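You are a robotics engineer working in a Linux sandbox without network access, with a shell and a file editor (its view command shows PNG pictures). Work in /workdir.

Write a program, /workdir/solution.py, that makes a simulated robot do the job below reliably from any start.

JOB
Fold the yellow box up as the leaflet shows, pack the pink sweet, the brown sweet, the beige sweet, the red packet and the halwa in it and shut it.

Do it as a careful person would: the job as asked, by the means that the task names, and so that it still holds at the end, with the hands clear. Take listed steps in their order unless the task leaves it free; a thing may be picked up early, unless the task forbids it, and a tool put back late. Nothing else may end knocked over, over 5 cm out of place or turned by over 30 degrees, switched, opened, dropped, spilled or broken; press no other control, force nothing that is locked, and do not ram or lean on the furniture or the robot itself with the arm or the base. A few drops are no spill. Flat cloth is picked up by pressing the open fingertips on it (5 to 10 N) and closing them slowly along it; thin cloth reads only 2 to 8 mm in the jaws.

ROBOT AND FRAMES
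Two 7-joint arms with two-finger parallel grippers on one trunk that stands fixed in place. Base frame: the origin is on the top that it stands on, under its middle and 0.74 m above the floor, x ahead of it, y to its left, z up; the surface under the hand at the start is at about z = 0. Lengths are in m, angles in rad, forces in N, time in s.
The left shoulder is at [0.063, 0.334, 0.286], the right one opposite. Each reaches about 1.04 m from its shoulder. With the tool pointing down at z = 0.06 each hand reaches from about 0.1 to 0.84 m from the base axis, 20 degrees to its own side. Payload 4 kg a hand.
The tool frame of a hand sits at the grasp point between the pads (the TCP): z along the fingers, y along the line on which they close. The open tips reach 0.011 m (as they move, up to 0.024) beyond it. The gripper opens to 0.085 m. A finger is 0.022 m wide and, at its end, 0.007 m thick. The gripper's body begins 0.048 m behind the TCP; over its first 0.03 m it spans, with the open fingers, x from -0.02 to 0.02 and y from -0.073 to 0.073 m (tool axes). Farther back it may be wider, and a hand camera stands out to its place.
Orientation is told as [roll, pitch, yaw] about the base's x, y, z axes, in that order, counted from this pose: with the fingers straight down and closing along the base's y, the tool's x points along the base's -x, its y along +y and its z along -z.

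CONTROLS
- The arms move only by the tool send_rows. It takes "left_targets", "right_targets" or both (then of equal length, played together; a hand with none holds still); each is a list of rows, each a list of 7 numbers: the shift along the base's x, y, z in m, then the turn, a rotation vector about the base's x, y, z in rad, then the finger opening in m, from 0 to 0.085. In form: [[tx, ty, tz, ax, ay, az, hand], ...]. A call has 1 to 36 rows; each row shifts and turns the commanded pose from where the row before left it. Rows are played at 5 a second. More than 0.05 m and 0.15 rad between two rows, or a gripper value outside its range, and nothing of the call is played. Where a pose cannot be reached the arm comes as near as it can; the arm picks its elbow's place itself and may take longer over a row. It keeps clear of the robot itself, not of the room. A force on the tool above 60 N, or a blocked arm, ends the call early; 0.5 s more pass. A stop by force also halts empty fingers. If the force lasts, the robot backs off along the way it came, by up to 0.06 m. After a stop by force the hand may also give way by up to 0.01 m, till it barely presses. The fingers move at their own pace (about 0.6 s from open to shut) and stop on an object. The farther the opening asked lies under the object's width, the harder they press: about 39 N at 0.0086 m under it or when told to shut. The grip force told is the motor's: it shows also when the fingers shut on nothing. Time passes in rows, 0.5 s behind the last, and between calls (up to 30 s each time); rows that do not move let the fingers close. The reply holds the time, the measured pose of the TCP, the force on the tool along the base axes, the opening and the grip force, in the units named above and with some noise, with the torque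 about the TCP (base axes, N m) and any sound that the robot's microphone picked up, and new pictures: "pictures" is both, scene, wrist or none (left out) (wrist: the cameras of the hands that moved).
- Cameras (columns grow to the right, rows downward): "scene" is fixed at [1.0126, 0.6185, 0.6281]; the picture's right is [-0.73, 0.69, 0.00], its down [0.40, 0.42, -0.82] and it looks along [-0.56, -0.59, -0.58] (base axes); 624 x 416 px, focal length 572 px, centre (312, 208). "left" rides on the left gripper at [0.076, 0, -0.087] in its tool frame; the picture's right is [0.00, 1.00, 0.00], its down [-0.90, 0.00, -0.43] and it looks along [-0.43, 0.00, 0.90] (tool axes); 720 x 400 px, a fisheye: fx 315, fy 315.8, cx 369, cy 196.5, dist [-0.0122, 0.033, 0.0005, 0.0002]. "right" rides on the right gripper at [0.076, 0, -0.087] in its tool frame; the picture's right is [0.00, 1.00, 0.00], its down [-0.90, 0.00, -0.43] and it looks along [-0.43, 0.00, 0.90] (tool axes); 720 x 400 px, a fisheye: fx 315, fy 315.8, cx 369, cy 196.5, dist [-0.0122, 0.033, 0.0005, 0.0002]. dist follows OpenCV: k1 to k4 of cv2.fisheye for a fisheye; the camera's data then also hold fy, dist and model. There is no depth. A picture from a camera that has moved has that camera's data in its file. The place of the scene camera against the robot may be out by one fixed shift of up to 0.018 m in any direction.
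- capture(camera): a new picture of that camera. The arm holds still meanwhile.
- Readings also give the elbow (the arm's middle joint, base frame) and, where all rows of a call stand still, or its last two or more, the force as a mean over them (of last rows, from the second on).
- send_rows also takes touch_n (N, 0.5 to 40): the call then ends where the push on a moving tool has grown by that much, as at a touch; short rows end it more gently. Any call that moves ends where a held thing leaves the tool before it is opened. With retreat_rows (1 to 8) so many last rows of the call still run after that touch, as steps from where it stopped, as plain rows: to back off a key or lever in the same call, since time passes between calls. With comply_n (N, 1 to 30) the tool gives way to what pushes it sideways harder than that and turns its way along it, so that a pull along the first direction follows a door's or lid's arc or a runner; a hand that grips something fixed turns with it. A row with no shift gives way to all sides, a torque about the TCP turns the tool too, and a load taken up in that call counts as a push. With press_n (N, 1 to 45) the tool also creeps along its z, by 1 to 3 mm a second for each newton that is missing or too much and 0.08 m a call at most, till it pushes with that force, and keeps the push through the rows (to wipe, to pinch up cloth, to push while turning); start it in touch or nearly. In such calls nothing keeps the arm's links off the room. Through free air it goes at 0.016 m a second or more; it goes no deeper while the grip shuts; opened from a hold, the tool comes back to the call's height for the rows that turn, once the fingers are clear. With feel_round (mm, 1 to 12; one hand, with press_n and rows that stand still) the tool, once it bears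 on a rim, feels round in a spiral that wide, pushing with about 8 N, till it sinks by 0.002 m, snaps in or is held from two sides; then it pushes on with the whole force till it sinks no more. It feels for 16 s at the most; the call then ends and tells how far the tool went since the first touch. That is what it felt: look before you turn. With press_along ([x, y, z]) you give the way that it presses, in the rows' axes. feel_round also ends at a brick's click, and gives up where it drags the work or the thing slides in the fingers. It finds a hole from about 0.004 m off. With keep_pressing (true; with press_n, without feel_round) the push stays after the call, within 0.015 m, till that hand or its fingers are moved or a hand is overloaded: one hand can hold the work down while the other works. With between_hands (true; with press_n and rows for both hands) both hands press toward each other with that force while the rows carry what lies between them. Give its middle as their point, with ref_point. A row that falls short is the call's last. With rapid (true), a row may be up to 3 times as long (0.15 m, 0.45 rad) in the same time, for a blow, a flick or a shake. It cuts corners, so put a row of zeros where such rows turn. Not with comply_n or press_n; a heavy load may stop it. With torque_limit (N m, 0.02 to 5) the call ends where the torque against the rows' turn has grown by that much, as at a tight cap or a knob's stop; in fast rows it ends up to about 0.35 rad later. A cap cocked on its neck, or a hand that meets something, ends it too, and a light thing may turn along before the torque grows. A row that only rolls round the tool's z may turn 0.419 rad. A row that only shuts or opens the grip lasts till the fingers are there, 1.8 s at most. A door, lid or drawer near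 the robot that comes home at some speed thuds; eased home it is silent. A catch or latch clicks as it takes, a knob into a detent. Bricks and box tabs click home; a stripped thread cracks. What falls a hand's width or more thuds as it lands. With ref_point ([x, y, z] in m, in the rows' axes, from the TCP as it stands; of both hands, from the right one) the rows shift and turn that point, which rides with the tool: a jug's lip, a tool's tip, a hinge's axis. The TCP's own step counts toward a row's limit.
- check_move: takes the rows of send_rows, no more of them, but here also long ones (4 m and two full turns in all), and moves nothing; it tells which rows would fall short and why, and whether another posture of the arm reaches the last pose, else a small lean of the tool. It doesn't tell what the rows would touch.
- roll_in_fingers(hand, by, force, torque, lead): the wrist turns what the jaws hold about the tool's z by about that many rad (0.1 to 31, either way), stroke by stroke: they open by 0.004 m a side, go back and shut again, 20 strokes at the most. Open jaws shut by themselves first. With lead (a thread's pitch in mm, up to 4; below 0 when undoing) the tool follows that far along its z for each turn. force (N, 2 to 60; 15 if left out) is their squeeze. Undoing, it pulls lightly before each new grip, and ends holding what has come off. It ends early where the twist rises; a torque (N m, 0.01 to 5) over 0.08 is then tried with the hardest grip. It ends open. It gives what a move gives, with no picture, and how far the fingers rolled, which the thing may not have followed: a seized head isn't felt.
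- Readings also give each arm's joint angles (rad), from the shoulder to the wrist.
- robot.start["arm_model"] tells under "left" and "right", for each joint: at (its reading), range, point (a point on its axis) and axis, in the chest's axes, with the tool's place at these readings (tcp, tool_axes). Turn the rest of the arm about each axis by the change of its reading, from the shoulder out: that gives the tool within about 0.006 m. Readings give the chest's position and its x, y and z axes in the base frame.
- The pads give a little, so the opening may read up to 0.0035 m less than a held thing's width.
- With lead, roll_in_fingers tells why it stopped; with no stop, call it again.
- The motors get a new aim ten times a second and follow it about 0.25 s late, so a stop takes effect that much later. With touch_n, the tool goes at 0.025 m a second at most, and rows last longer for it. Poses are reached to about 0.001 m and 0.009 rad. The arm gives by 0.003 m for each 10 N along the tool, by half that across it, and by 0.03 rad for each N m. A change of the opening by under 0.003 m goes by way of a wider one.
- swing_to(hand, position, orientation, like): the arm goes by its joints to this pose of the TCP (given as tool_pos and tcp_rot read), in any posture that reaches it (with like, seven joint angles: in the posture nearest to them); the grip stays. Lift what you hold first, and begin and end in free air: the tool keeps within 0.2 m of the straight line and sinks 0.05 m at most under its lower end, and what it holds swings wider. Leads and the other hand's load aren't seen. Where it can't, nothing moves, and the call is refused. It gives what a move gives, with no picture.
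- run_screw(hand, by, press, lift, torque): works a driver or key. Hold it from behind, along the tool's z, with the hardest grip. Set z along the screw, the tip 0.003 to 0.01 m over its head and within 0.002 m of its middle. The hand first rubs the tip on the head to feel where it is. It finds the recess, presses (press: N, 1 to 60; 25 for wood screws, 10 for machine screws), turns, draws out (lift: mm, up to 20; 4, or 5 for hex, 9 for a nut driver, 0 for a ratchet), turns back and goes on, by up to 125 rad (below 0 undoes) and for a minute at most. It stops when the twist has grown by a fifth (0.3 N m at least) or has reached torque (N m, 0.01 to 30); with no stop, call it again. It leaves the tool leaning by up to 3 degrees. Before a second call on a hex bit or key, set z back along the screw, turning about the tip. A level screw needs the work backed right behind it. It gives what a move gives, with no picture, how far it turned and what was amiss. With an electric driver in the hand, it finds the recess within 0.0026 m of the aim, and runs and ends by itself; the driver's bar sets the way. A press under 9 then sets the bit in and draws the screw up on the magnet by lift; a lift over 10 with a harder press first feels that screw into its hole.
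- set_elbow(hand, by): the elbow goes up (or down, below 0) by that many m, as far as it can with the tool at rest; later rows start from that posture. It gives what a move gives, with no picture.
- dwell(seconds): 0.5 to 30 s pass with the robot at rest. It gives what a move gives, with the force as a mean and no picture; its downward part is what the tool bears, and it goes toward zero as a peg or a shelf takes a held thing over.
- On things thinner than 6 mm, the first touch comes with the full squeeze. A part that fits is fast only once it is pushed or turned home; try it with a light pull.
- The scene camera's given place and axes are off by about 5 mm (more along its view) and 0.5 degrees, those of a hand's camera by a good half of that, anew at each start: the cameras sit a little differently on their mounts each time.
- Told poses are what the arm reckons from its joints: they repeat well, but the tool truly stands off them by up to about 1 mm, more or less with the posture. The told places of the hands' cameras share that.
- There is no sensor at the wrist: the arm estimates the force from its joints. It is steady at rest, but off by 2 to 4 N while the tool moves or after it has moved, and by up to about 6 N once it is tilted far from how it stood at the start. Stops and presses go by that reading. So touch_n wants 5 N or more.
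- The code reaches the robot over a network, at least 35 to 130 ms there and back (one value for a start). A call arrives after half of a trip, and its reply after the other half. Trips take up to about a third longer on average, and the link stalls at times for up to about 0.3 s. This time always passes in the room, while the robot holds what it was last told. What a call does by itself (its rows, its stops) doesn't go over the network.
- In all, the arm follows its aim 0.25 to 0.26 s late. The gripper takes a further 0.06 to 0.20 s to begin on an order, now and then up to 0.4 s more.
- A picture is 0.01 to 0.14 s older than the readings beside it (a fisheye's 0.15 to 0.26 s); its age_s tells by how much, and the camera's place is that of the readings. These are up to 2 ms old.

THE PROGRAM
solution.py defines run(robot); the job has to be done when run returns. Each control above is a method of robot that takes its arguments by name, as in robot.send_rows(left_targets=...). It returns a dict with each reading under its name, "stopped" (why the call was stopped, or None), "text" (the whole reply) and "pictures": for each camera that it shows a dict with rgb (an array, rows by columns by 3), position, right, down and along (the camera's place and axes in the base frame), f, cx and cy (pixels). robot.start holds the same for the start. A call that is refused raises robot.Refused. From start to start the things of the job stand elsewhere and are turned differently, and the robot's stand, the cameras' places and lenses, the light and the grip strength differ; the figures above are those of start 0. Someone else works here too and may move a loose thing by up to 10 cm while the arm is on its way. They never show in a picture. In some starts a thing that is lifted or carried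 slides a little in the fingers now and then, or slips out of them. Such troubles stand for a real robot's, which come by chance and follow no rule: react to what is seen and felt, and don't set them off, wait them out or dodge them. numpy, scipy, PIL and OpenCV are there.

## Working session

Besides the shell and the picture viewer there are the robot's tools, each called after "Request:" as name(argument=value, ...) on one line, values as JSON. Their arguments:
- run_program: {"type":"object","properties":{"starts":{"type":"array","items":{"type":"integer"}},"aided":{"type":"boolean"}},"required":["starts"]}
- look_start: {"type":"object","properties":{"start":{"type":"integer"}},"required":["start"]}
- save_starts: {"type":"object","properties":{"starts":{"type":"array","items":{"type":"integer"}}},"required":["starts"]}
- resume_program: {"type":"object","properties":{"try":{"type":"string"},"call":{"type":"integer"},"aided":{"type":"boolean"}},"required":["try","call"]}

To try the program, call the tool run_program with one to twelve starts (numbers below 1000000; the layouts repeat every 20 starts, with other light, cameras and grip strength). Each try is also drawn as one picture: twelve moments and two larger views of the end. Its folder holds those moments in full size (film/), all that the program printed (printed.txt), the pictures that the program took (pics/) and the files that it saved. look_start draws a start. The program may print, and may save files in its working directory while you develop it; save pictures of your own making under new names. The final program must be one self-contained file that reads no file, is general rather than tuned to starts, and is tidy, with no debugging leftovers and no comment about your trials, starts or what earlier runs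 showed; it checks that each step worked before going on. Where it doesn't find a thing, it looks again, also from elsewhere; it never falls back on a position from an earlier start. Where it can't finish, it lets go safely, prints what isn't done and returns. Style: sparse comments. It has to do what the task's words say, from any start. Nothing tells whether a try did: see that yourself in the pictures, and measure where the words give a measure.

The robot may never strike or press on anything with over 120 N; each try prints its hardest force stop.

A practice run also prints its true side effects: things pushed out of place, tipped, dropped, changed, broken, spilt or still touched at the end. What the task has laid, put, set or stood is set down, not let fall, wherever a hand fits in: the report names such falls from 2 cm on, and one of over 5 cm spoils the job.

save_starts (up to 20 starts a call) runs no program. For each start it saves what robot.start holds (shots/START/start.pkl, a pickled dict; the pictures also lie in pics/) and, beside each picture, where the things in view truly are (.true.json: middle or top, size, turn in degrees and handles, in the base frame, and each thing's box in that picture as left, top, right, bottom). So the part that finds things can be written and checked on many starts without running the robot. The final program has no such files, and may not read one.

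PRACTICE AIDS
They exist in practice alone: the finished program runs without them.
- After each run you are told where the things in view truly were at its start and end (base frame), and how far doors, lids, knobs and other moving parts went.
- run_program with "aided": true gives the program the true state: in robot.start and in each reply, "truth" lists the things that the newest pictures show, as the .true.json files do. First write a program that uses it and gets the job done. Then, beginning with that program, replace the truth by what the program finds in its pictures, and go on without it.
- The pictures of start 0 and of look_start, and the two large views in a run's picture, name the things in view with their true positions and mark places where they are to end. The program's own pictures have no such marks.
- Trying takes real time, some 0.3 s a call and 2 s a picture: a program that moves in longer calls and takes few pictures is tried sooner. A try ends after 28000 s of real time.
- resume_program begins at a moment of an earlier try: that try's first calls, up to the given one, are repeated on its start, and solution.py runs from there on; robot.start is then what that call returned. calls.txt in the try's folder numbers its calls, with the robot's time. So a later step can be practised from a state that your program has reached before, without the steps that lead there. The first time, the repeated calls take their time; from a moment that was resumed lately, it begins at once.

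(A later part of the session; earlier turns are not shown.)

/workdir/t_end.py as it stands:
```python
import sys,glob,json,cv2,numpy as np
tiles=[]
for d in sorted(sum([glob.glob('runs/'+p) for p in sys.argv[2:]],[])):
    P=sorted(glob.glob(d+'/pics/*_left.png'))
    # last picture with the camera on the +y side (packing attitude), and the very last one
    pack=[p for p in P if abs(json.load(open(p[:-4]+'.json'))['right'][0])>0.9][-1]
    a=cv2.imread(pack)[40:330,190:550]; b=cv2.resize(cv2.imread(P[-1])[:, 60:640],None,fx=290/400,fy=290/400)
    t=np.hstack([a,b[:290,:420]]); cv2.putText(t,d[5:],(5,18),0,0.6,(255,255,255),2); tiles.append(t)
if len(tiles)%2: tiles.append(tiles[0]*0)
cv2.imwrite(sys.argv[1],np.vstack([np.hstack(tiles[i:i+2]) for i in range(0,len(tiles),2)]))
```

Request:
run_program(starts=[130,131,132,133,134,135,136,137,138,139], aided=false)

```text
start 130: the program ran to its end; ended at 669 s after 299 calls; force stops 0; side effects: none; picture: runs/051_start130/film.png
truly, at the start (base frame, m): yellow box middle [0.576, -0.124, 0.002], turned -167.0 degrees; sweet middle [0.374, 0.31, 0.014], turned -25.0 degrees; yellow box inside top [0.577, -0.125, 0.003], turned -167.0 degrees; sweet middle [0.459, 0.269, 0.014], turned -25.0 degrees; sweet middle [0.545, 0.229, 0.013], turned -25.0 degrees; red packet middle [0.467, 0.175, 0.014], turned -25.0 degrees; halwa middle [0.377, 0.218, 0.015], turned -115.0 degrees; sweet box leaflet middle [0.276, -0.16, 0.133], turned 94.0 degrees; yellow box right front ear middle [0.435, -0.046, 0.002], turned to -0.0 degrees (shut 90.0, open 0.0); yellow box right side middle [0.459, -0.151, 0.002], turned to 0.0 degrees (shut 90.0, open 0.0); yellow box front wall middle [0.553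, -0.021, 0.002], turned to -0.0 degrees (shut 90.0, open 0.0); yellow box wall top middle [0.547, 0.006, 0.002], turned to -0.0 degrees (shut 90.0, open 0.0); yellow box inner wall middle [0.541, 0.032, 0.002], turned to 0.0 degrees (shut 90.0, open 0.0); yellow box right back ear middle [0.482, -0.253, 0.002], turned to 0.0 degrees (shut 90.0, open 0.0); yellow box back wall middle [0.6, -0.227, 0.002], turned to -0.0 degrees (shut 90.0, open 0.0); sweet tray middle [0.439, 0.232, 0.005], turned -115.0 degrees
truly, at the end (base frame, m): yellow box inside top [0.572, -0.049, 0.003], turned -180.0 degrees; yellow box wall top middle [0.571, 0.031, 0.05], turned to 84.6 degrees (shut 90.0, open 0.0); yellow box front wall middle [0.571, 0.034, 0.026], turned to 89.4 degrees (shut 90.0, open 0.0); yellow box inner wall middle [0.571, 0.027, 0.027], turned to 94.8 degrees (shut 90.0, open 0.0); yellow box lid flap middle [0.571, 0.023, 0.027], turned to 87.4 degrees (shut 90.0, open 0.0); yellow box lid middle [0.572, -0.054, 0.048], turned to 92.2 degrees (shut 90.0, open 0.0); yellow box back wall middle [0.572, -0.13, 0.026], turned to 88.7 degrees (shut 90.0, open 0.0); yellow box left back ear middle [0.642, -0.125, 0.026], turned to 89.5 degrees (shut 90.0, open 0.0); yellow box right side middle [0.475, -0.048, 0.026], turned to 89.3 degrees (shut 90.0, open 0.0); yellow box left lid wing middle [0.661, -0.05, 0.03], turned to 97.5 degrees (shut 90.0, open 0.0); yellow box left side middle [0.669, -0.047, 0.026], turned to 89.3 degrees (shut 90.0, open 0.0); sweet tray middle [0.439, 0.232, 0.005], turned -115.0 degrees; sweet box leaflet middle [0.276, -0.16, 0.133], turned 94.0 degrees
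truly, parts that move: yellow box right front ear turns from 90 (shut) to 0 (open) degrees: -0 at the start, -69.1 to 143.1 on the way, 89.6 at the end; yellow box right side turns from 90 (shut) to 0 (open) degrees: 0 at the start, 0 to 157.9 on the way, 89.3 at the end; yellow box front wall turns from 90 (shut) to 0 (open) degrees: -0 at the start, -0.3 to 90.8 on the way, 89.4 at the end; yellow box wall top turns from 90 (shut) to 0 (open) degrees: -0 at the start, -0 to 91.1 on the way, 84.6 at the end; yellow box inner wall turns from 90 (shut) to 0 (open) degrees: 0 at the start, -0.4 to 145 on the way, 94.8 at the end; yellow box right back ear turns from 90 (shut) to 0 (open) degrees: 0 at the start, -69.1 to 145.6 on the way, 89.5 at the end; yellow box back wall turns from 90 (shut) to 0 (open) degrees: -0 at the start, -0.1 to 90.5 on the way, 88.7 at the end; yellow box right lid wing turns from 90 (shut) to 0 (open) degrees: 0 at the start, 0 to 167.9 on the way, 98.3 at the end
The box is folded, packed and shut.

start 131: the program ran to its end; ended at 630 s after 268 calls; force stops 0; side effects: none; picture: runs/051_start131/film.png
truly, at the start (base frame, m): yellow box middle [0.6, 0.009, 0.002], turned 149.0 degrees; sweet middle [0.296, 0.451, 0.014], turned -13.0 degrees; yellow box inside top [0.599, 0.007, 0.003], turned 149.0 degrees; sweet middle [0.389, 0.429, 0.014], turned -13.0 degrees; sweet middle [0.481, 0.408, 0.013], turned -13.0 degrees; red packet middle [0.416, 0.339, 0.014], turned -13.0 degrees; halwa middle [0.318, 0.361, 0.015], turned -103.0 degrees; sweet box leaflet middle [0.263, -0.007, 0.133], turned 78.0 degrees; yellow box right back ear middle [0.442, -0.018, 0.002], turned to 0.0 degrees (shut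 90.0, open 0.0); yellow box right side middle [0.497, 0.072, 0.002], turned to 0.0 degrees (shut 90.0, open 0.0); yellow box right lid wing middle [0.396, -0.112, 0.002], turned to 0.0 degrees (shut 90.0, open 0.0); yellow box back wall middle [0.545, -0.082, 0.002], turned to -0.0 degrees (shut 90.0, open 0.0); yellow box lid middle [0.492, -0.167, 0.002], turned to 0.0 degrees (shut 90.0, open 0.0); yellow box right front ear middle [0.553, 0.163, 0.002], turned to -0.0 degrees (shut 90.0, open 0.0); yellow box lid flap middle [0.442, -0.249, 0.002], turned to 0.0 degrees (shut 90.0, open 0.0); yellow box front wall middle [0.655, 0.099, 0.002], turned to -0.0 degrees (shut 90.0, open 0.0)
truly, at the end (base frame, m): yellow box inside top [0.578, -0.048, 0.003], turned -180.0 degrees; yellow box wall top middle [0.578, 0.032, 0.05], turned to 83.6 degrees (shut 90.0, open 0.0); yellow box front wall middle [0.578, 0.036, 0.026], turned to 89.4 degrees (shut 90.0, open 0.0); yellow box inner wall middle [0.578, 0.029, 0.027], turned to 95.8 degrees (shut 90.0, open 0.0); yellow box lid flap middle [0.578, 0.025, 0.027], turned to 87.5 degrees (shut 90.0, open 0.0); yellow box lid middle [0.578, -0.052, 0.048], turned to 92.2 degrees (shut 90.0, open 0.0); yellow box back wall middle [0.578, -0.128, 0.026], turned to 88.9 degrees (shut 90.0, open 0.0); yellow box left back ear middle [0.648, -0.124, 0.026], turned to 89.5 degrees (shut 90.0, open 0.0); yellow box right side middle [0.481, -0.046, 0.026], turned to 89.3 degrees (shut 90.0, open 0.0); yellow box left lid wing middle [0.667, -0.049, 0.03], turned to 97.2 degrees (shut 90.0, open 0.0); yellow box left side middle [0.674, -0.046, 0.026], turned to 89.3 degrees (shut 90.0, open 0.0); sweet box leaflet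 middle [0.263, -0.007, 0.133], turned 78.0 degrees; sweet tray middle [0.376, 0.389, 0.005], turned -103.0 degrees
truly, parts that move: yellow box right back ear turns from 90 (shut) to 0 (open) degrees: 0 at the start, -62.1 to 147.9 on the way, 89.5 at the end; yellow box right side turns from 90 (shut) to 0 (open) degrees: 0 at the start, 0 to 155.8 on the way, 89.3 at the end; yellow box right lid wing turns from 90 (shut) to 0 (open) degrees: 0 at the start, 0 to 164.2 on the way, 96.5 at the end; yellow box back wall turns from 90 (shut) to 0 (open) degrees: -0 at the start, -0.3 to 90.5 on the way, 88.9 at the end; yellow box lid turns from 90 (shut) to 0 (open) degrees: 0 at the start, -0.2 to 92.2 on the way, 92.2 at the end; yellow box right front ear turns from 90 (shut) to 0 (open) degrees: -0 at the start, -62.2 to 149.3 on the way, 89.6 at the end; yellow box lid flap turns from 90 (shut) to 0 (open) degrees: 0 at the start, 0 to 107.7 on the way, 87.5 at the end; yellow box front wall turns from 90 (shut) to 0 (open) degrees: -0 at the start, -0.3 to 91.3 on the way, 89.4 at the end
The box is folded, packed and shut.

start 132: the program ran to its end; ended at 683 s after 293 calls; force stops 0; side effects: none; picture: runs/051_start132/film.png
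truly, at the start (base frame, m): yellow box middle [0.612, 0.002, 0.002], turned -171.0 degrees; sweet middle [0.491, 0.262, 0.014], turned 130.0 degrees; yellow box inside top [0.612, 0.001, 0.003], turned -171.0 degrees; sweet middle [0.43, 0.335, 0.014], turned 130.0 degrees; sweet middle [0.369, 0.408, 0.013], turned 130.0 degrees; red packet middle [0.463, 0.424, 0.014], turned 130.0 degrees; halwa middle [0.527, 0.347, 0.015], turned 40.0 degrees; sweet box leaflet middle [0.25, -0.098, 0.133], turned 98.0 degrees; yellow box right side middle [0.493, -0.016, 0.002], turned to 0.0 degrees (shut 90.0, open 0.0); yellow box right front ear middle [0.476, 0.09, 0.002], turned to -0.0 degrees (shut 90.0, open 0.0); sweet tray middle [0.464, 0.36, 0.005], turned 40.0 degrees; yellow box right back ear middle [0.509, -0.12, 0.002], turned to 0.0 degrees (shut 90.0, open 0.0); yellow box front wall middle [0.596, 0.107, 0.002], turned to -0.0 degrees (shut 90.0, open 0.0); yellow box wall top middle [0.592, 0.134, 0.002], turned to -0.0 degrees (shut 90.0, open 0.0); yellow box inner wall middle [0.588, 0.16, 0.002], turned to -0.0 degrees (shut 90.0, open 0.0); yellow box back wall middle [0.628, -0.102, 0.002], turned to -0.0 degrees (shut 90.0, open 0.0)
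truly, at the end (base frame, m): yellow box inside top [0.576, -0.05, 0.003], turned 180.0 degrees; yellow box wall top middle [0.576, 0.03, 0.05], turned to 81.2 degrees (shut 90.0, open 0.0); yellow box front wall middle [0.576, 0.034, 0.026], turned to 89.5 degrees (shut 90.0, open 0.0); yellow box inner wall middle [0.576, 0.027, 0.027], turned to 98.0 degrees (shut 90.0, open 0.0); yellow box lid flap middle [0.576, 0.023, 0.028], turned to 87.4 degrees (shut 90.0, open 0.0); yellow box back wall middle [0.575, -0.13, 0.026], turned to 88.4 degrees (shut 90.0, open 0.0); yellow box lid middle [0.576, -0.054, 0.048], turned to 92.3 degrees (shut 90.0, open 0.0); yellow box left back ear middle [0.645, -0.127, 0.026], turned to 89.5 degrees (shut 90.0, open 0.0); yellow box right side middle [0.479, -0.048, 0.026], turned to 89.3 degrees (shut 90.0, open 0.0); yellow box left lid wing middle [0.666, -0.052, 0.03], turned to 95.5 degrees (shut 90.0, open 0.0); yellow box left side middle [0.673, -0.048, 0.026], turned to 89.3 degrees (shut 90.0, open 0.0); sweet tray middle [0.464, 0.36, 0.005], turned 40.0 degrees; sweet box leaflet middle [0.25, -0.098, 0.133], turned 98.0 degrees
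truly, parts that move: yellow box right side turns from 90 (shut) to 0 (open) degrees: 0 at the start, 0 to 157.6 on the way, 89.3 at the end; yellow box right front ear turns from 90 (shut) to 0 (open) degrees: -0 at the start, -68 to 146.1 on the way, 89.6 at the end; yellow box right back ear turns from 90 (shut) to 0 (open) degrees: 0 at the start, -68 to 141.5 on the way, 89.5 at the end; yellow box front wall turns from 90 (shut) to 0 (open) degrees: -0 at the start, -0.3 to 90.6 on the way, 89.5 at the end; yellow box wall top turns from 90 (shut) to 0 (open) degrees: -0 at the start, -0 to 90.5 on the way, 81.2 at the end; yellow box inner wall turns from 90 (shut) to 0 (open) degrees: -0 at the start, -0.4 to 143.1 on the way, 98 at the end; yellow box back wall turns from 90 (shut) to 0 (open) degrees: -0 at the start, -0.1 to 90.5 on the way, 88.4 at the end; yellow box right lid wing turns from 90 (shut) to 0 (open) degrees: 0 at the start, 0 to 161.7 on the way, 94.7 at the end
The box is folded, packed and shut.

start 133: the program ran to its end; ended at 619 s after 267 calls; force stops 0; side effects: none; picture: runs/051_start133/film.png
truly, at the start (base frame, m): yellow box middle [0.564, 0.013, 0.002], turned 152.0 degrees; sweet middle [0.621, 0.271, 0.014], turned -179.0 degrees; yellow box inside top [0.563, 0.011, 0.003], turned 152.0 degrees; sweet middle [0.526, 0.27, 0.014], turned -179.0 degrees; sweet middle [0.431, 0.269, 0.013], turned -179.0 degrees; red packet middle [0.478, 0.351, 0.014], turned -179.0 degrees; halwa middle [0.578, 0.353, 0.015], turned 91.0 degrees; yellow box back wall middle [0.514, -0.08, 0.002], turned to -0.0 degrees (shut 90.0, open 0.0); yellow box right back ear middle [0.408, -0.023, 0.002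], turned to 0.0 degrees (shut 90.0, open 0.0); sweet box leaflet middle [0.248, -0.042, 0.133], turned 75.0 degrees; yellow box right lid wing middle [0.367, -0.119, 0.002], turned to 0.0 degrees (shut 90.0, open 0.0); yellow box lid middle [0.466, -0.169, 0.002], turned to 0.0 degrees (shut 90.0, open 0.0); yellow box right side middle [0.458, 0.07, 0.002], turned to 0.0 degrees (shut 90.0, open 0.0); yellow box left back ear middle [0.62, -0.137, 0.002], turned to 0.0 degrees (shut 90.0, open 0.0); yellow box lid flap middle [0.42, -0.253, 0.002], turned to 0.0 degrees (shut 90.0, open 0.0); yellow box left lid wing middle [0.562, -0.224, 0.002], turned to 0.0 degrees (shut 90.0, open 0.0)
truly, at the end (base frame, m): yellow box inside top [0.574, -0.045, 0.003], turned -180.0 degrees; yellow box wall top middle [0.573, 0.035, 0.05], turned to 84.8 degrees (shut 90.0, open 0.0); yellow box front wall middle [0.573, 0.038, 0.026], turned to 89.4 degrees (shut 90.0, open 0.0); yellow box inner wall middle [0.573, 0.031, 0.027], turned to 94.3 degrees (shut 90.0, open 0.0); yellow box lid flap middle [0.573, 0.026, 0.027], turned to 86.0 degrees (shut 90.0, open 0.0); yellow box back wall middle [0.574, -0.126, 0.026], turned to 87.5 degrees (shut 90.0, open 0.0); yellow box lid middle [0.574, -0.051, 0.048], turned to 93.7 degrees (shut 90.0, open 0.0); yellow box left back ear middle [0.644, -0.122, 0.026], turned to 89.4 degrees (shut 90.0, open 0.0); yellow box right lid wing middle [0.483, -0.049, 0.03], turned to 95.3 degrees (shut 90.0, open 0.0); yellow box right side middle [0.477, -0.044, 0.026], turned to 89.4 degrees (shut 90.0, open 0.0); yellow box left lid wing middle [0.664, -0.048, 0.03], turned to 96.4 degrees (shut 90.0, open 0.0); yellow box left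 side middle [0.67, -0.043, 0.026], turned to 89.4 degrees (shut 90.0, open 0.0); sweet tray middle [0.528, 0.312, 0.005], turned 91.0 degrees; sweet box leaflet middle [0.248, -0.042, 0.133], turned 75.0 degrees
truly, parts that move: yellow box back wall turns from 90 (shut) to 0 (open) degrees: -0 at the start, -0.1 to 90.5 on the way, 87.5 at the end; yellow box right back ear turns from 90 (shut) to 0 (open) degrees: 0 at the start, -61.3 to 143.2 on the way, 89.4 at the end; yellow box right lid wing turns from 90 (shut) to 0 (open) degrees: 0 at the start, 0 to 163.5 on the way, 95.3 at the end; yellow box lid turns from 90 (shut) to 0 (open) degrees: 0 at the start, -0.2 to 93.7 on the way, 93.7 at the end; yellow box right side turns from 90 (shut) to 0 (open) degrees: 0 at the start, 0 to 155.6 on the way, 89.4 at the end; yellow box left back ear turns from 90 (shut) to 0 (open) degrees: 0 at the start, -68.2 to 145.3 on the way, 89.4 at the end; yellow box lid flap turns from 90 (shut) to 0 (open) degrees: 0 at the start, 0 to 105.9 on the way, 86 at the end; yellow box left lid wing turns from 90 (shut) to 0 (open) degrees: 0 at the start, 0 to 165.6 on the way, 96.4 at the end
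The box is folded, packed and shut.

start 134: the program ran to its end; ended at 651 s after 276 calls; force stops 0; side effects: none; picture: runs/051_start134/film.png
truly, at the start (base frame, m): yellow box middle [0.546, 0.046, 0.002], turned 168.0 degrees; sweet middle [0.539, 0.415, 0.014], turned 173.0 degrees; yellow box inside top [0.545, 0.045, 0.003], turned 168.0 degrees; sweet middle [0.445, 0.428, 0.014], turned 173.0 degrees; sweet middle [0.351, 0.44, 0.013], turned 173.0 degrees; red packet middle [0.409, 0.515, 0.014], turned 173.0 degrees; halwa middle [0.508, 0.502, 0.015], turned 83.0 degrees; sweet box leaflet middle [0.196, -0.029, 0.133], turned 80.0 degrees; yellow box right back ear middle [0.406, -0.032, 0.002], turned to 0.0 degrees (shut 90.0, open 0.0); sweet tray middle [0.453, 0.469, 0.005], turned 83.0 degrees; yellow box right side middle [0.427, 0.071, 0.002], turned to 0.0 degrees (shut 90.0, open 0.0); yellow box right lid wing middle [0.395, -0.136, 0.002], turned to 0.0 degrees (shut 90.0, open 0.0); yellow box back wall middle [0.524, -0.057, 0.002], turned to -0.0 degrees (shut 90.0, open 0.0); yellow box right front ear middle [0.449, 0.176, 0.002], turned to -0.0 degrees (shut 90.0, open 0.0); yellow box lid middle [0.504, -0.155, 0.002], turned to 0.0 degrees (shut 90.0, open 0.0); yellow box front wall middle [0.567, 0.15, 0.002], turned to -0.0 degrees (shut 90.0, open 0.0)
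truly, at the end (base frame, m): yellow box inside top [0.575, -0.046, 0.003], turned -180.0 degrees; yellow box wall top middle [0.575, 0.034, 0.05], turned to 83.0 degrees (shut 90.0, open 0.0); yellow box front wall middle [0.575, 0.037, 0.026], turned to 89.5 degrees (shut 90.0, open 0.0); yellow box inner wall middle [0.575, 0.03, 0.027], turned to 97.0 degrees (shut 90.0, open 0.0); yellow box lid flap middle [0.575, 0.027, 0.026], turned to 87.0 degrees (shut 90.0, open 0.0); yellow box lid middle [0.575, -0.05, 0.048], turned to 92.1 degrees (shut 90.0, open 0.0); yellow box back wall middle [0.575, -0.126, 0.026], turned to 89.4 degrees (shut 90.0, open 0.0); yellow box left back ear middle [0.645, -0.123, 0.026], turned to 89.5 degrees (shut 90.0, open 0.0); yellow box right side middle [0.478, -0.045, 0.026], turned to 89.3 degrees (shut 90.0, open 0.0); yellow box left lid wing middle [0.664, -0.047, 0.029], turned to 98.3 degrees (shut 90.0, open 0.0); yellow box left side middle [0.672, -0.045, 0.026], turned to 89.3 degrees (shut 90.0, open 0.0); sweet box leaflet middle [0.196, -0.029, 0.133], turned 80.0 degrees
truly, parts that move: yellow box right back ear turns from 90 (shut) to 0 (open) degrees: 0 at the start, -61 to 144.5 on the way, 89.5 at the end; yellow box right side turns from 90 (shut) to 0 (open) degrees: 0 at the start, 0 to 155.4 on the way, 89.3 at the end; yellow box right lid wing turns from 90 (shut) to 0 (open) degrees: 0 at the start, 0 to 168.8 on the way, 99.3 at the end; yellow box back wall turns from 90 (shut) to 0 (open) degrees: -0 at the start, -0.1 to 90.5 on the way, 89.4 at the end; yellow box right front ear turns from 90 (shut) to 0 (open) degrees: -0 at the start, -61 to 146.8 on the way, 89.6 at the end; yellow box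 lid turns from 90 (shut) to 0 (open) degrees: 0 at the start, -0.1 to 92.1 on the way, 92.1 at the end; yellow box front wall turns from 90 (shut) to 0 (open) degrees: -0 at the start, -0.3 to 90.8 on the way, 89.5 at the end; yellow box lid flap turns from 90 (shut) to 0 (open) degrees: 0 at the start, 0 to 104.2 on the way, 87 at the end
The box is folded, packed and shut.

start 135: the program ran to its end; ended at 642 s after 287 calls; force stops 0; side effects: none; picture: runs/051_start135/film.png
truly, at the start (base frame, m): yellow box middle [0.582, -0.095, 0.002], turned -164.0 degrees; sweet middle [0.449, 0.192, 0.014], turned 82.0 degrees; yellow box inside top [0.583, -0.097, 0.003], turned -164.0 degrees; sweet middle [0.462, 0.286, 0.014], turned 82.0 degrees; sweet middle [0.476, 0.38, 0.013], turned 82.0 degrees; red packet middle [0.55, 0.321, 0.014], turned 82.0 degrees; halwa middle [0.536, 0.222, 0.015], turned -8.0 degrees; yellow box right front ear middle [0.436, -0.026, 0.002], turned to -0.0 degrees (shut 90.0, open 0.0); sweet box leaflet middle [0.275, -0.198, 0.133], turned 88.0 degrees; yellow box right side middle [0.466, -0.129, 0.002], turned to 0.0 degrees (shut 90.0, open 0.0); yellow box wall top middle [0.545, 0.033, 0.002], turned to -0.0 degrees (shut 90.0, open 0.0); yellow box front wall middle [0.552, 0.007, 0.002], turned to -0.0 degrees (shut 90.0, open 0.0); sweet tray middle [0.503, 0.277, 0.005], turned -8.0 degrees; yellow box inner wall middle [0.537, 0.059, 0.002], turned to 0.0 degrees (shut 90.0, open 0.0); yellow box right back ear middle [0.496, -0.23, 0.002], turned to 0.0 degrees (shut 90.0, open 0.0); yellow box back wall middle [0.612, -0.196, 0.002], turned to -0.0 degrees (shut 90.0, open 0.0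)
truly, at the end (base frame, m): yellow box inside top [0.575, -0.044, 0.003], turned 180.0 degrees; yellow box wall top middle [0.576, 0.036, 0.05], turned to 84.8 degrees (shut 90.0, open 0.0); yellow box lid flap middle [0.576, 0.029, 0.029], turned to 88.2 degrees (shut 90.0, open 0.0); yellow box front wall middle [0.576, 0.04, 0.026], turned to 89.4 degrees (shut 90.0, open 0.0); yellow box inner wall middle [0.576, 0.033, 0.027], turned to 94.3 degrees (shut 90.0, open 0.0); yellow box lid middle [0.575, -0.048, 0.049], turned to 91.7 degrees (shut 90.0, open 0.0); yellow box back wall middle [0.575, -0.124, 0.026], turned to 88.7 degrees (shut 90.0, open 0.0); yellow box left back ear middle [0.644, -0.121, 0.026], turned to 89.5 degrees (shut 90.0, open 0.0); yellow box right side middle [0.478, -0.041, 0.026], turned to 89.2 degrees (shut 90.0, open 0.0); yellow box left lid wing middle [0.665, -0.046, 0.031], turned to 96.8 degrees (shut 90.0, open 0.0); yellow box left side middle [0.672, -0.043, 0.026], turned to 89.2 degrees (shut 90.0, open 0.0); sweet tray middle [0.503, 0.277, 0.005], turned -8.0 degrees; sweet box leaflet middle [0.275, -0.198, 0.133], turned 88.0 degrees
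truly, parts that move: yellow box right front ear turns from 90 (shut) to 0 (open) degrees: -0 at the start, -61.3 to 146 on the way, 89.6 at the end; yellow box right side turns from 90 (shut) to 0 (open) degrees: 0 at the start, 0 to 155.5 on the way, 89.2 at the end; yellow box wall top turns from 90 (shut) to 0 (open) degrees: -0 at the start, -0 to 91.3 on the way, 84.8 at the end; yellow box front wall turns from 90 (shut) to 0 (open) degrees: -0 at the start, -0.3 to 90.6 on the way, 89.4 at the end; yellow box inner wall turns from 90 (shut) to 0 (open) degrees: 0 at the start, -0.3 to 143.8 on the way, 94.3 at the end; yellow box right back ear turns from 90 (shut) to 0 (open) degrees: 0 at the start, -61.3 to 147.7 on the way, 89.5 at the end; yellow box back wall turns from 90 (shut) to 0 (open) degrees: -0 at the start, -0.1 to 90.5 on the way, 88.7 at the end; yellow box right lid wing turns from 90 (shut) to 0 (open) degrees: 0 at the start, 0 to 160.6 on the way, 94.4 at the end
The box is folded, packed and shut.

start 136: the program ran to its end; ended at 672 s after 292 calls; force stops 0; side effects: none; picture: runs/051_start136/film.png
truly, at the start (base frame, m): yellow box middle [0.567, -0.145, 0.002], turned -153.0 degrees; sweet middle [0.357, 0.188, 0.014], turned 91.0 degrees; yellow box inside top [0.568, -0.147, 0.003], turned -153.0 degrees; sweet middle [0.355, 0.283, 0.014], turned 91.0 degrees; sweet middle [0.352, 0.378, 0.013], turned 91.0 degrees; red packet middle [0.436, 0.331, 0.014], turned 91.0 degrees; halwa middle [0.438, 0.231, 0.015], turned 1.0 degrees; sweet box leaflet middle [0.274, -0.142, 0.133], turned 99.0 degrees; yellow box right front ear middle [0.411, -0.103, 0.002], turned to -0.0 degrees (shut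 90.0, open 0.0); yellow box inner wall middle [0.496, -0.002, 0.002], turned to -0.0 degrees (shut 90.0, open 0.0); yellow box wall top middle [0.508, -0.026, 0.002], turned to -0.0 degrees (shut 90.0, open 0.0); sweet tray middle [0.397, 0.281, 0.005], turned 1.0 degrees; yellow box front wall middle [0.52, -0.051, 0.002], turned to -0.0 degrees (shut 90.0, open 0.0); yellow box right side middle [0.459, -0.199, 0.002], turned to 0.0 degrees (shut 90.0, open 0.0); yellow box left front ear middle [0.627, 0.005, 0.002], turned to -0.0 degrees (shut 90.0, open 0.0); yellow box right back ear middle [0.507, -0.293, 0.002], turned to 0.0 degrees (shut 90.0, open 0.0)
truly, at the end (base frame, m): yellow box inside top [0.576, -0.046, 0.003], turned 179.0 degrees; yellow box wall top middle [0.577, 0.034, 0.05], turned to 84.1 degrees (shut 90.0, open 0.0); yellow box front wall middle [0.577, 0.037, 0.026], turned to 89.5 degrees (shut 90.0, open 0.0); yellow box inner wall middle [0.576, 0.03, 0.027], turned to 95.5 degrees (shut 90.0, open 0.0); yellow box lid flap middle [0.576, 0.027, 0.026], turned to 87.3 degrees (shut 90.0, open 0.0); yellow box lid middle [0.576, -0.05, 0.048], turned to 92.2 degrees (shut 90.0, open 0.0); yellow box back wall middle [0.575, -0.126, 0.026], turned to 89.2 degrees (shut 90.0, open 0.0); yellow box left back ear middle [0.644, -0.124, 0.026], turned to 89.5 degrees (shut 90.0, open 0.0); yellow box right side middle [0.479, -0.043, 0.026], turned to 89.3 degrees (shut 90.0, open 0.0); yellow box left lid wing middle [0.665, -0.048, 0.029], turned to 97.7 degrees (shut 90.0, open 0.0); yellow box left side middle [0.672, -0.046, 0.026], turned to 89.3 degrees (shut 90.0, open 0.0); sweet box leaflet middle [0.274, -0.142, 0.133],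 turned 99.0 degrees; sweet tray middle [0.397, 0.281, 0.005], turned 1.0 degrees
truly, parts that move: yellow box right front ear turns from 90 (shut) to 0 (open) degrees: -0 at the start, -54 to 147 on the way, 89.6 at the end; yellow box inner wall turns from 90 (shut) to 0 (open) degrees: -0 at the start, -0 to 144.9 on the way, 95.5 at the end; yellow box wall top turns from 90 (shut) to 0 (open) degrees: -0 at the start, -0 to 90.8 on the way, 84.1 at the end; yellow box front wall turns from 90 (shut) to 0 (open) degrees: -0 at the start, -0.3 to 91.2 on the way, 89.5 at the end; yellow box right side turns from 90 (shut) to 0 (open) degrees: 0 at the start, 0 to 153.4 on the way, 89.3 at the end; yellow box left front ear turns from 90 (shut) to 0 (open) degrees: -0 at the start, -71.1 to 142.3 on the way, 89.6 at the end; yellow box right back ear turns from 90 (shut) to 0 (open) degrees: 0 at the start, -54 to 146.7 on the way, 89.5 at the end; yellow box back wall turns from 90 (shut) to 0 (open) degrees: -0 at the start, -0.6 to 90.5 on the way, 89.2 at the end
The box is folded, packed and shut.

start 137: the program ran to its end; ended at 664 s after 281 calls; force stops 0; side effects: none; picture: runs/051_start137/film.png
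truly, at the start (base frame, m): yellow box middle [0.597, -0.001, 0.002], turned 173.0 degrees; sweet middle [0.47, 0.512, 0.014], turned -27.0 degrees; yellow box inside top [0.597, -0.003, 0.003], turned 173.0 degrees; sweet middle [0.555, 0.469, 0.014], turned -27.0 degrees; sweet middle [0.64, 0.426, 0.013], turned -27.0 degrees; red packet middle [0.56, 0.375, 0.014], turned -27.0 degrees; halwa middle [0.471, 0.419, 0.015], turned -117.0 degrees; sweet box leaflet middle [0.263, 0.019, 0.133], turned 86.0 degrees; yellow box right side middle [0.478, 0.014, 0.002], turned to 0.0 degrees (shut 90.0, open 0.0); yellow box right front ear middle [0.491, 0.12, 0.002], turned to -0.0 degrees (shut 90.0, open 0.0); sweet tray middle [0.533, 0.433, 0.005], turned -117.0 degrees; yellow box right back ear middle [0.465, -0.091, 0.002], turned to 0.0 degrees (shut 90.0, open 0.0); yellow box front wall middle [0.61, 0.104, 0.002], turned to -0.0 degrees (shut 90.0, open 0.0); yellow box wall top middle [0.614, 0.131, 0.002], turned to -0.0 degrees (shut 90.0, open 0.0); yellow box inner wall middle [0.617, 0.157, 0.002], turned to 0.0 degrees (shut 90.0, open 0.0); yellow box back wall middle [0.584, -0.106, 0.002], turned to -0.0 degrees (shut 90.0, open 0.0)
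truly, at the end (base frame, m): yellow box inside top [0.577, -0.045, 0.003], turned 180.0 degrees; yellow box wall top middle [0.577, 0.035, 0.05], turned to 83.1 degrees (shut 90.0, open 0.0); yellow box front wall middle [0.577, 0.039, 0.026], turned to 89.5 degrees (shut 90.0, open 0.0); yellow box inner wall middle [0.577, 0.032, 0.027], turned to 96.7 degrees (shut 90.0, open 0.0); yellow box lid flap middle [0.577, 0.028, 0.026], turned to 87.6 degrees (shut 90.0, open 0.0); yellow box lid middle [0.577, -0.048, 0.048], turned to 91.7 degrees (shut 90.0, open 0.0); yellow box back wall middle [0.576, -0.125, 0.026], turned to 89.8 degrees (shut 90.0, open 0.0); yellow box left back ear middle [0.646, -0.122, 0.026], turned to 89.6 degrees (shut 90.0, open 0.0); yellow box right side middle [0.48, -0.043, 0.026], turned to 89.3 degrees (shut 90.0, open 0.0); yellow box left lid wing middle [0.666, -0.046, 0.029], turned to 98.5 degrees (shut 90.0, open 0.0); yellow box left side middle [0.673, -0.043, 0.026], turned to 89.3 degrees (shut 90.0, open 0.0); sweet box leaflet middle [0.263, 0.019, 0.133], turned 86.0 degrees; sweet tray middle [0.533, 0.433, 0.005], turned -117.0 degrees
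truly, parts that move: yellow box right side turns from 90 (shut) to 0 (open) degrees: 0 at the start, 0 to 157.3 on the way, 89.3 at the end; yellow box right front ear turns from 90 (shut) to 0 (open) degrees: -0 at the start, -67.1 to 148.2 on the way, 89.6 at the end; yellow box right back ear turns from 90 (shut) to 0 (open) degrees: 0 at the start, -67.1 to 142.5 on the way, 89.6 at the end; yellow box front wall turns from 90 (shut) to 0 (open) degrees: -0 at the start, -0.3 to 90.6 on the way, 89.5 at the end; yellow box wall top turns from 90 (shut) to 0 (open) degrees: -0 at the start, -0 to 90.5 on the way, 83.1 at the end; yellow box inner wall turns from 90 (shut) to 0 (open) degrees: 0 at the start, -0.2 to 142.1 on the way, 96.7 at the end; yellow box back wall turns from 90 (shut) to 0 (open) degrees: -0 at the start, -0.1 to 90.5 on the way, 89.8 at the end; yellow box lid turns from 90 (shut) to 0 (open) degrees: 0 at the start, -0.2 to 91.7 on the way, 91.7 at the end
The box is folded, packed and shut.

start 138: the program ran to its end; ended at 623 s after 266 calls; force stops 0; side effects: none; picture: runs/051_start138/film.png
truly, at the start (base frame, m): yellow box middle [0.568, -0.037, 0.002], turned -157.0 degrees; sweet middle [0.434, 0.412, 0.014], turned -60.0 degrees; yellow box inside top [0.568, -0.038, 0.003], turned -157.0 degrees; sweet middle [0.482, 0.33, 0.014], turned -60.0 degrees; sweet middle [0.53, 0.248, 0.013], turned -60.0 degrees; red packet middle [0.435, 0.248, 0.014], turned -60.0 degrees; halwa middle [0.384, 0.334, 0.015], turned -150.0 degrees; sweet box leaflet middle [0.284, -0.15, 0.133], turned 98.0 degrees; sweet tray middle [0.444, 0.311, 0.005], turned -150.0 degrees; yellow box right front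 ear middle [0.414, 0.014, 0.002], turned to -0.0 degrees (shut 90.0, open 0.0); yellow box right side middle [0.457, -0.084, 0.002], turned to 0.0 degrees (shut 90.0, open 0.0); yellow box front wall middle [0.526, 0.06, 0.002], turned to -0.0 degrees (shut 90.0, open 0.0); yellow box wall top middle [0.515, 0.086, 0.002], turned to -0.0 degrees (shut 90.0, open 0.0); yellow box inner wall middle [0.504, 0.11, 0.002], turned to -0.0 degrees (shut 90.0, open 0.0); yellow box right back ear middle [0.498, -0.181, 0.002], turned to 0.0 degrees (shut 90.0, open 0.0); yellow box back wall middle [0.609, -0.134, 0.002], turned to -0.0 degrees (shut 90.0, open 0.0)
truly, at the end (base frame, m): yellow box middle [0.578, -0.046, 0.002], turned 179.0 degrees; yellow box inside top [0.578, -0.047, 0.003], turned 179.0 degrees; yellow box wall top middle [0.58, 0.033, 0.05], turned to 83.3 degrees (shut 90.0, open 0.0); yellow box front wall middle [0.58, 0.036, 0.026], turned to 89.5 degrees (shut 90.0, open 0.0); yellow box inner wall middle [0.58, 0.029, 0.027], turned to 96.3 degrees (shut 90.0, open 0.0); yellow box lid flap middle [0.58, 0.026, 0.026], turned to 88.3 degrees (shut 90.0, open 0.0); yellow box lid middle [0.578, -0.051, 0.048], turned to 91.4 degrees (shut 90.0, open 0.0); yellow box back wall middle [0.577, -0.127, 0.026], turned to 89.9 degrees (shut 90.0, open 0.0); yellow box left back ear middle [0.647, -0.125, 0.026], turned to 89.6 degrees (shut 90.0, open 0.0); yellow box right side middle [0.482, -0.044, 0.026], turned to 89.3 degrees (shut 90.0, open 0.0); yellow box left lid wing middle [0.668, -0.05, 0.029], turned to 98.4 degrees (shut 90.0, open 0.0); yellow box left side middle [0.675, -0.047, 0.026], turned to 89.3 degrees (shut 90.0, open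 0.0); sweet box leaflet middle [0.284, -0.15, 0.133], turned 98.0 degrees; sweet tray middle [0.444, 0.311, 0.005], turned -150.0 degrees
truly, parts that move: yellow box right front ear turns from 90 (shut) to 0 (open) degrees: -0 at the start, -57 to 146.6 on the way, 89.6 at the end; yellow box right side turns from 90 (shut) to 0 (open) degrees: 0 at the start, 0 to 154.2 on the way, 89.3 at the end; yellow box front wall turns from 90 (shut) to 0 (open) degrees: -0 at the start, -0.3 to 90.7 on the way, 89.5 at the end; yellow box wall top turns from 90 (shut) to 0 (open) degrees: -0 at the start, -0 to 90.9 on the way, 83.3 at the end; yellow box inner wall turns from 90 (shut) to 0 (open) degrees: -0 at the start, -0.6 to 145.1 on the way, 96.3 at the end; yellow box right back ear turns from 90 (shut) to 0 (open) degrees: 0 at the start, -57 to 141.7 on the way, 89.6 at the end; yellow box back wall turns from 90 (shut) to 0 (open) degrees: -0 at the start, -0.1 to 90.5 on the way, 89.9 at the end; yellow box right lid wing turns from 90 (shut) to 0 (open) degrees: 0 at the start, 0 to 163.6 on the way, 96.2 at the end
The box is folded, packed and shut.

start 139: the program ran to its end; ended at 621 s after 266 calls; force stops 0; side effects: none; picture: runs/051_start139/film.png
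truly, at the start (base frame, m): yellow box middle [0.608, -0.094, 0.002], turned 174.0 degrees; sweet middle [0.351, 0.197, 0.014], turned 72.0 degrees; yellow box inside top [0.608, -0.095, 0.003], turned 174.0 degrees; sweet middle [0.38, 0.287, 0.014], turned 72.0 degrees; sweet middle [0.41, 0.377, 0.013], turned 72.0 degrees; red packet middle [0.473, 0.306, 0.014], turned 72.0 degrees; halwa middle [0.442, 0.211, 0.015], turned -18.0 degrees; sweet box leaflet middle [0.263, -0.184, 0.133], turned 99.0 degrees; sweet tray middle [0.419, 0.271, 0.005], turned -18.0 degrees; yellow box right side middle [0.488, -0.081, 0.002], turned to 0.0 degrees (shut 90.0, open 0.0); yellow box right front ear middle [0.5, 0.026, 0.002], turned to -0.0 degrees (shut 90.0, open 0.0); yellow box right back ear middle [0.477, -0.185, 0.002], turned to 0.0 degrees (shut 90.0, open 0.0); yellow box front wall middle [0.62, 0.011, 0.002], turned to -0.0 degrees (shut 90.0, open 0.0); yellow box wall top middle [0.623, 0.039, 0.002], turned to -0.0 degrees (shut 90.0, open 0.0); yellow box inner wall middle [0.626, 0.065, 0.002], turned to 0.0 degrees (shut 90.0, open 0.0); yellow box back wall middle [0.597, -0.199, 0.002], turned to -0.0 degrees (shut 90.0, open 0.0)
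truly, at the end (base frame, m): yellow box inside top [0.576, -0.049, 0.003], turned 179.0 degrees; yellow box wall top middle [0.577, 0.031, 0.05], turned to 84.3 degrees (shut 90.0, open 0.0); yellow box front wall middle [0.577, 0.035, 0.026], turned to 89.4 degrees (shut 90.0, open 0.0); yellow box inner wall middle [0.577, 0.028, 0.027], turned to 94.8 degrees (shut 90.0, open 0.0); yellow box lid flap middle [0.577, 0.024, 0.026], turned to 87.4 degrees (shut 90.0, open 0.0); yellow box lid middle [0.576, -0.053, 0.048], turned to 92.6 degrees (shut 90.0, open 0.0); yellow box back wall middle [0.575, -0.129, 0.026], turned to 88.9 degrees (shut 90.0, open 0.0); yellow box left back ear middle [0.645, -0.126, 0.026], turned to 89.5 degrees (shut 90.0, open 0.0); yellow box right lid wing middle [0.487, -0.049, 0.029], turned to 98.3 degrees (shut 90.0, open 0.0); yellow box right side middle [0.479, -0.046, 0.026], turned to 89.4 degrees (shut 90.0, open 0.0); yellow box left lid wing middle [0.665, -0.051, 0.029], turned to 98.6 degrees (shut 90.0, open 0.0); yellow box left side middle [0.673, -0.048, 0.026], turned to 89.4 degrees (shut 90.0, open 0.0); sweet tray middle [0.419, 0.271, 0.005], turned -18.0 degrees; sweet box leaflet middle [0.263, -0.184, 0.133], turned 99.0 degrees
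truly, parts that move: yellow box right side turns from 90 (shut) to 0 (open) degrees: 0 at the start, 0 to 155 on the way, 89.4 at the end; yellow box right front ear turns from 90 (shut) to 0 (open) degrees: -0 at the start, -59.4 to 144.2 on the way, 89.6 at the end; yellow box right back ear turns from 90 (shut) to 0 (open) degrees: 0 at the start, -59.3 to 146.7 on the way, 89.5 at the end; yellow box front wall turns from 90 (shut) to 0 (open) degrees: -0 at the start, -0.3 to 90.7 on the way, 89.4 at the end; yellow box wall top turns from 90 (shut) to 0 (open) degrees: -0 at the start, -0 to 90.6 on the way, 84.3 at the end; yellow box inner wall turns from 90 (shut) to 0 (open) degrees: 0 at the start, -0.5 to 141.3 on the way, 94.8 at the end; yellow box back wall turns from 90 (shut) to 0 (open) degrees: -0 at the start, -0.3 to 90.5 on the way, 88.9 at the end; yellow box right lid wing turns from 90 (shut) to 0 (open) degrees: 0 at the start, 0 to 167.3 on the way, 98.3 at the end
The box is folded, packed and shut.
```

```bash
cd /workdir && ls && cmp solution.py old/v051/final_solution.py && echo same && python3 t_end.py v/end.png '051_*' && ls -la v/end.png
```

```text
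build.sh
core.py
dev.py
deveyes.py
exp.py
exp_007.py
exp_008.py
exp_013.py
eyes_true.py
final.py
fitc.py
fold.py
itemdata.py
lg.sh
lib0.py
lid.py
mock.py
model.py
old
pack.py
pics
runs
shape.py
sheet.py
shots
sight.py
solution.py
start0
t_aw.py
t_bat.py
t_c.py
t_cal.py
t_end.py
t_fol.py
t_h.py
t_held.py
t_it.py
t_reach.py
t_rep.py
things.py
tools.py
v
same
-rw-r--r-- 1 agent agent 3408786 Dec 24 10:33 v/end.png
```

View /workdir/v/end.png

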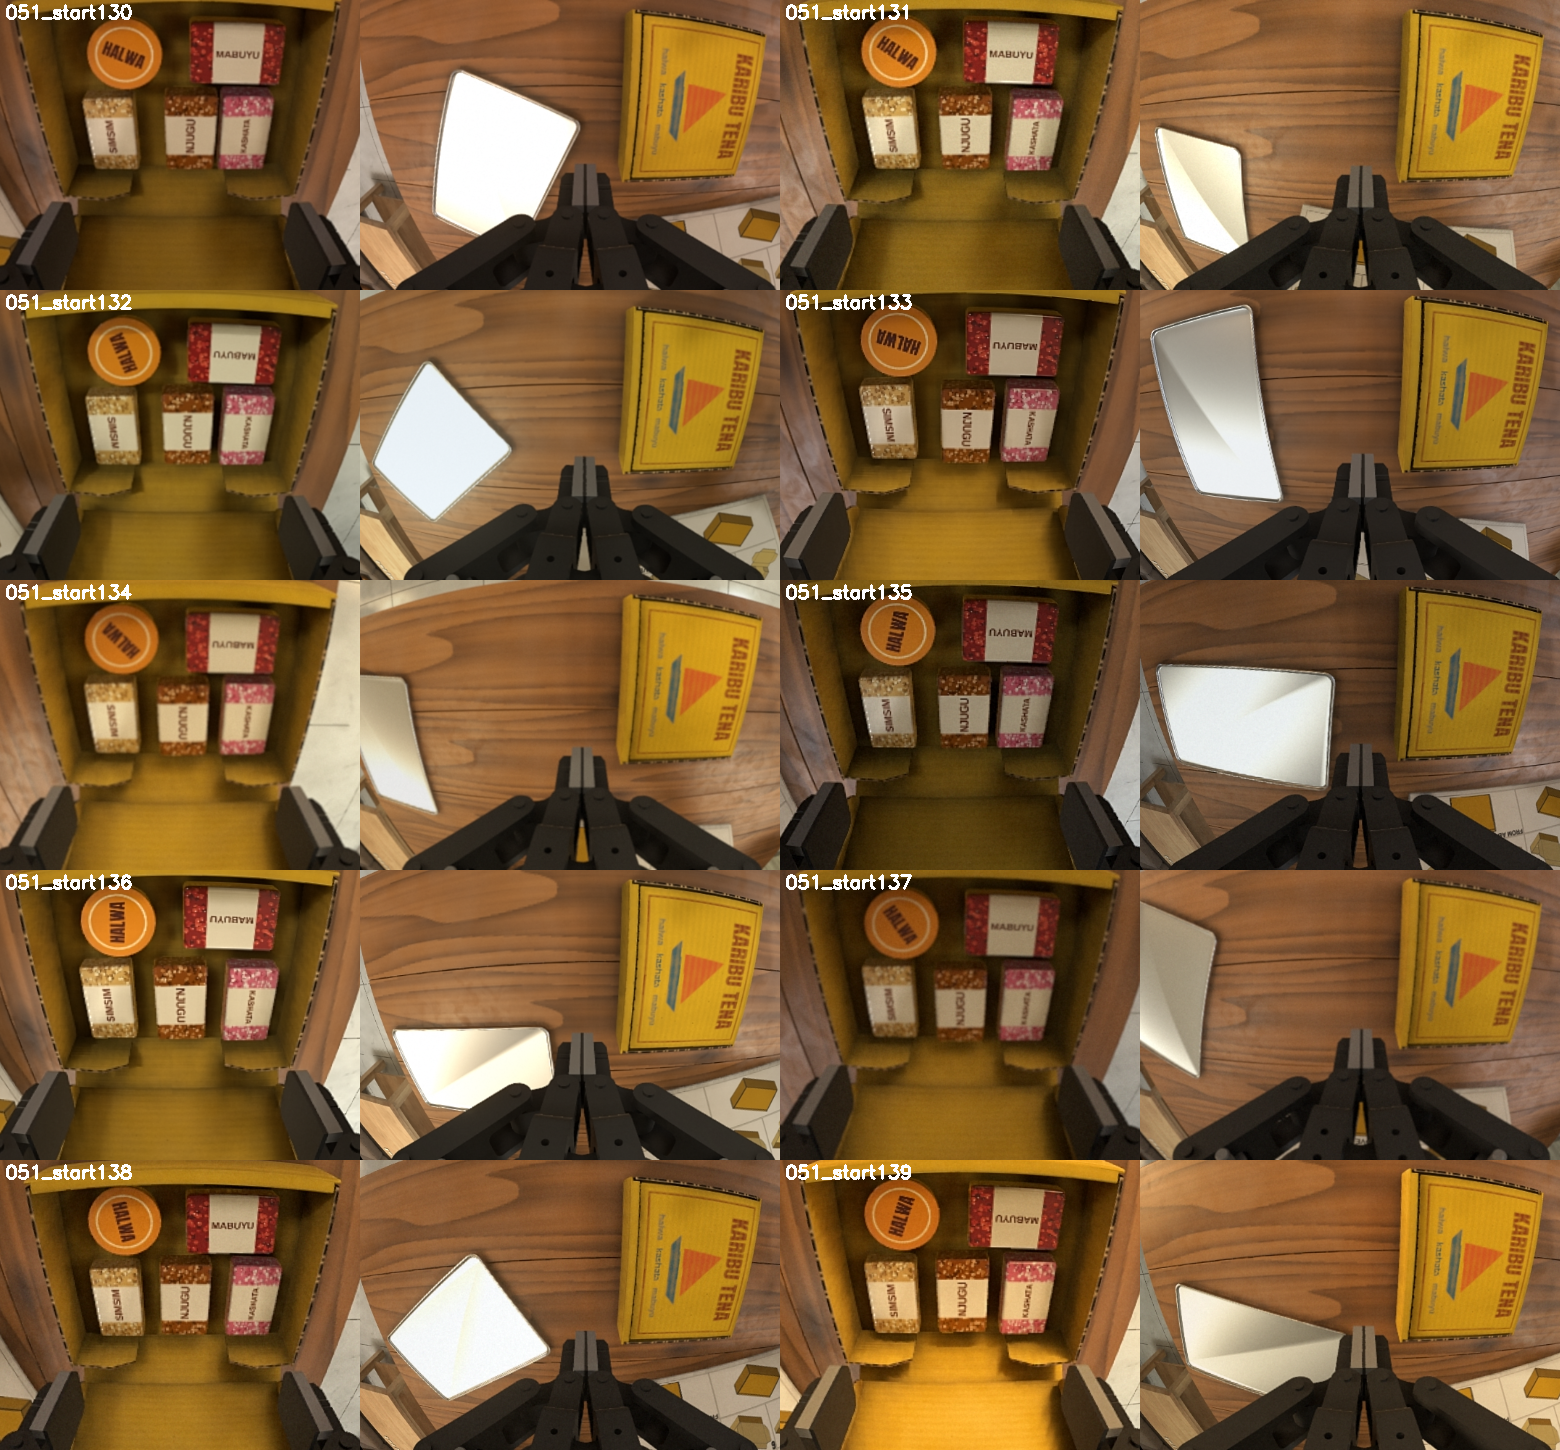

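```bash
cd /workdir && cat t_end.py && ls runs | tail -15 && for d in runs/051_*; do echo $d; cat $d/printed.txt | head -20; ls $d/pics | grep png | wc -l; done
```

```text
import sys,glob,json,cv2,numpy as np
tiles=[]
for d in sorted(sum([glob.glob('runs/'+p) for p in sys.argv[2:]],[])):
    P=sorted(glob.glob(d+'/pics/*_left.png'))
    # last picture with the camera on the +y side (packing attitude), and the very last one
    pack=[p for p in P if abs(json.load(open(p[:-4]+'.json'))['right'][0])>0.9][-1]
    a=cv2.imread(pack)[40:330,190:550]; b=cv2.resize(cv2.imread(P[-1])[:, 60:640],None,fx=290/400,fy=290/400)
    t=np.hstack([a,b[:290,:420]]); cv2.putText(t,d[5:],(5,18),0,0.6,(255,255,255),2); tiles.append(t)
if len(tiles)%2: tiles.append(tiles[0]*0)
cv2.imwrite(sys.argv[1],np.vstack([np.hstack(tiles[i:i+2]) for i in range(0,len(tiles),2)]))
047_start118
047_start119
048_start116
049_start116
050_start116
051_start130
051_start131
051_start132
051_start133
051_start134
051_start135
051_start136
051_start137
051_start138
051_start139
runs/051_start130
The box is folded, packed and shut.
64
runs/051_start131
The box is folded, packed and shut.
53
runs/051_start132
The box is folded, packed and shut.
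65
runs/051_start133
The box is folded, packed and shut.
52
runs/051_start134
The box is folded, packed and shut.
56
runs/051_start135
The box is folded, packed and shut.
58
runs/051_start136
The box is folded, packed and shut.
62
runs/051_start137
The box is folded, packed and shut.
54
runs/051_start138
The box is folded, packed and shut.
52
runs/051_start139
The box is folded, packed and shut.
52
```

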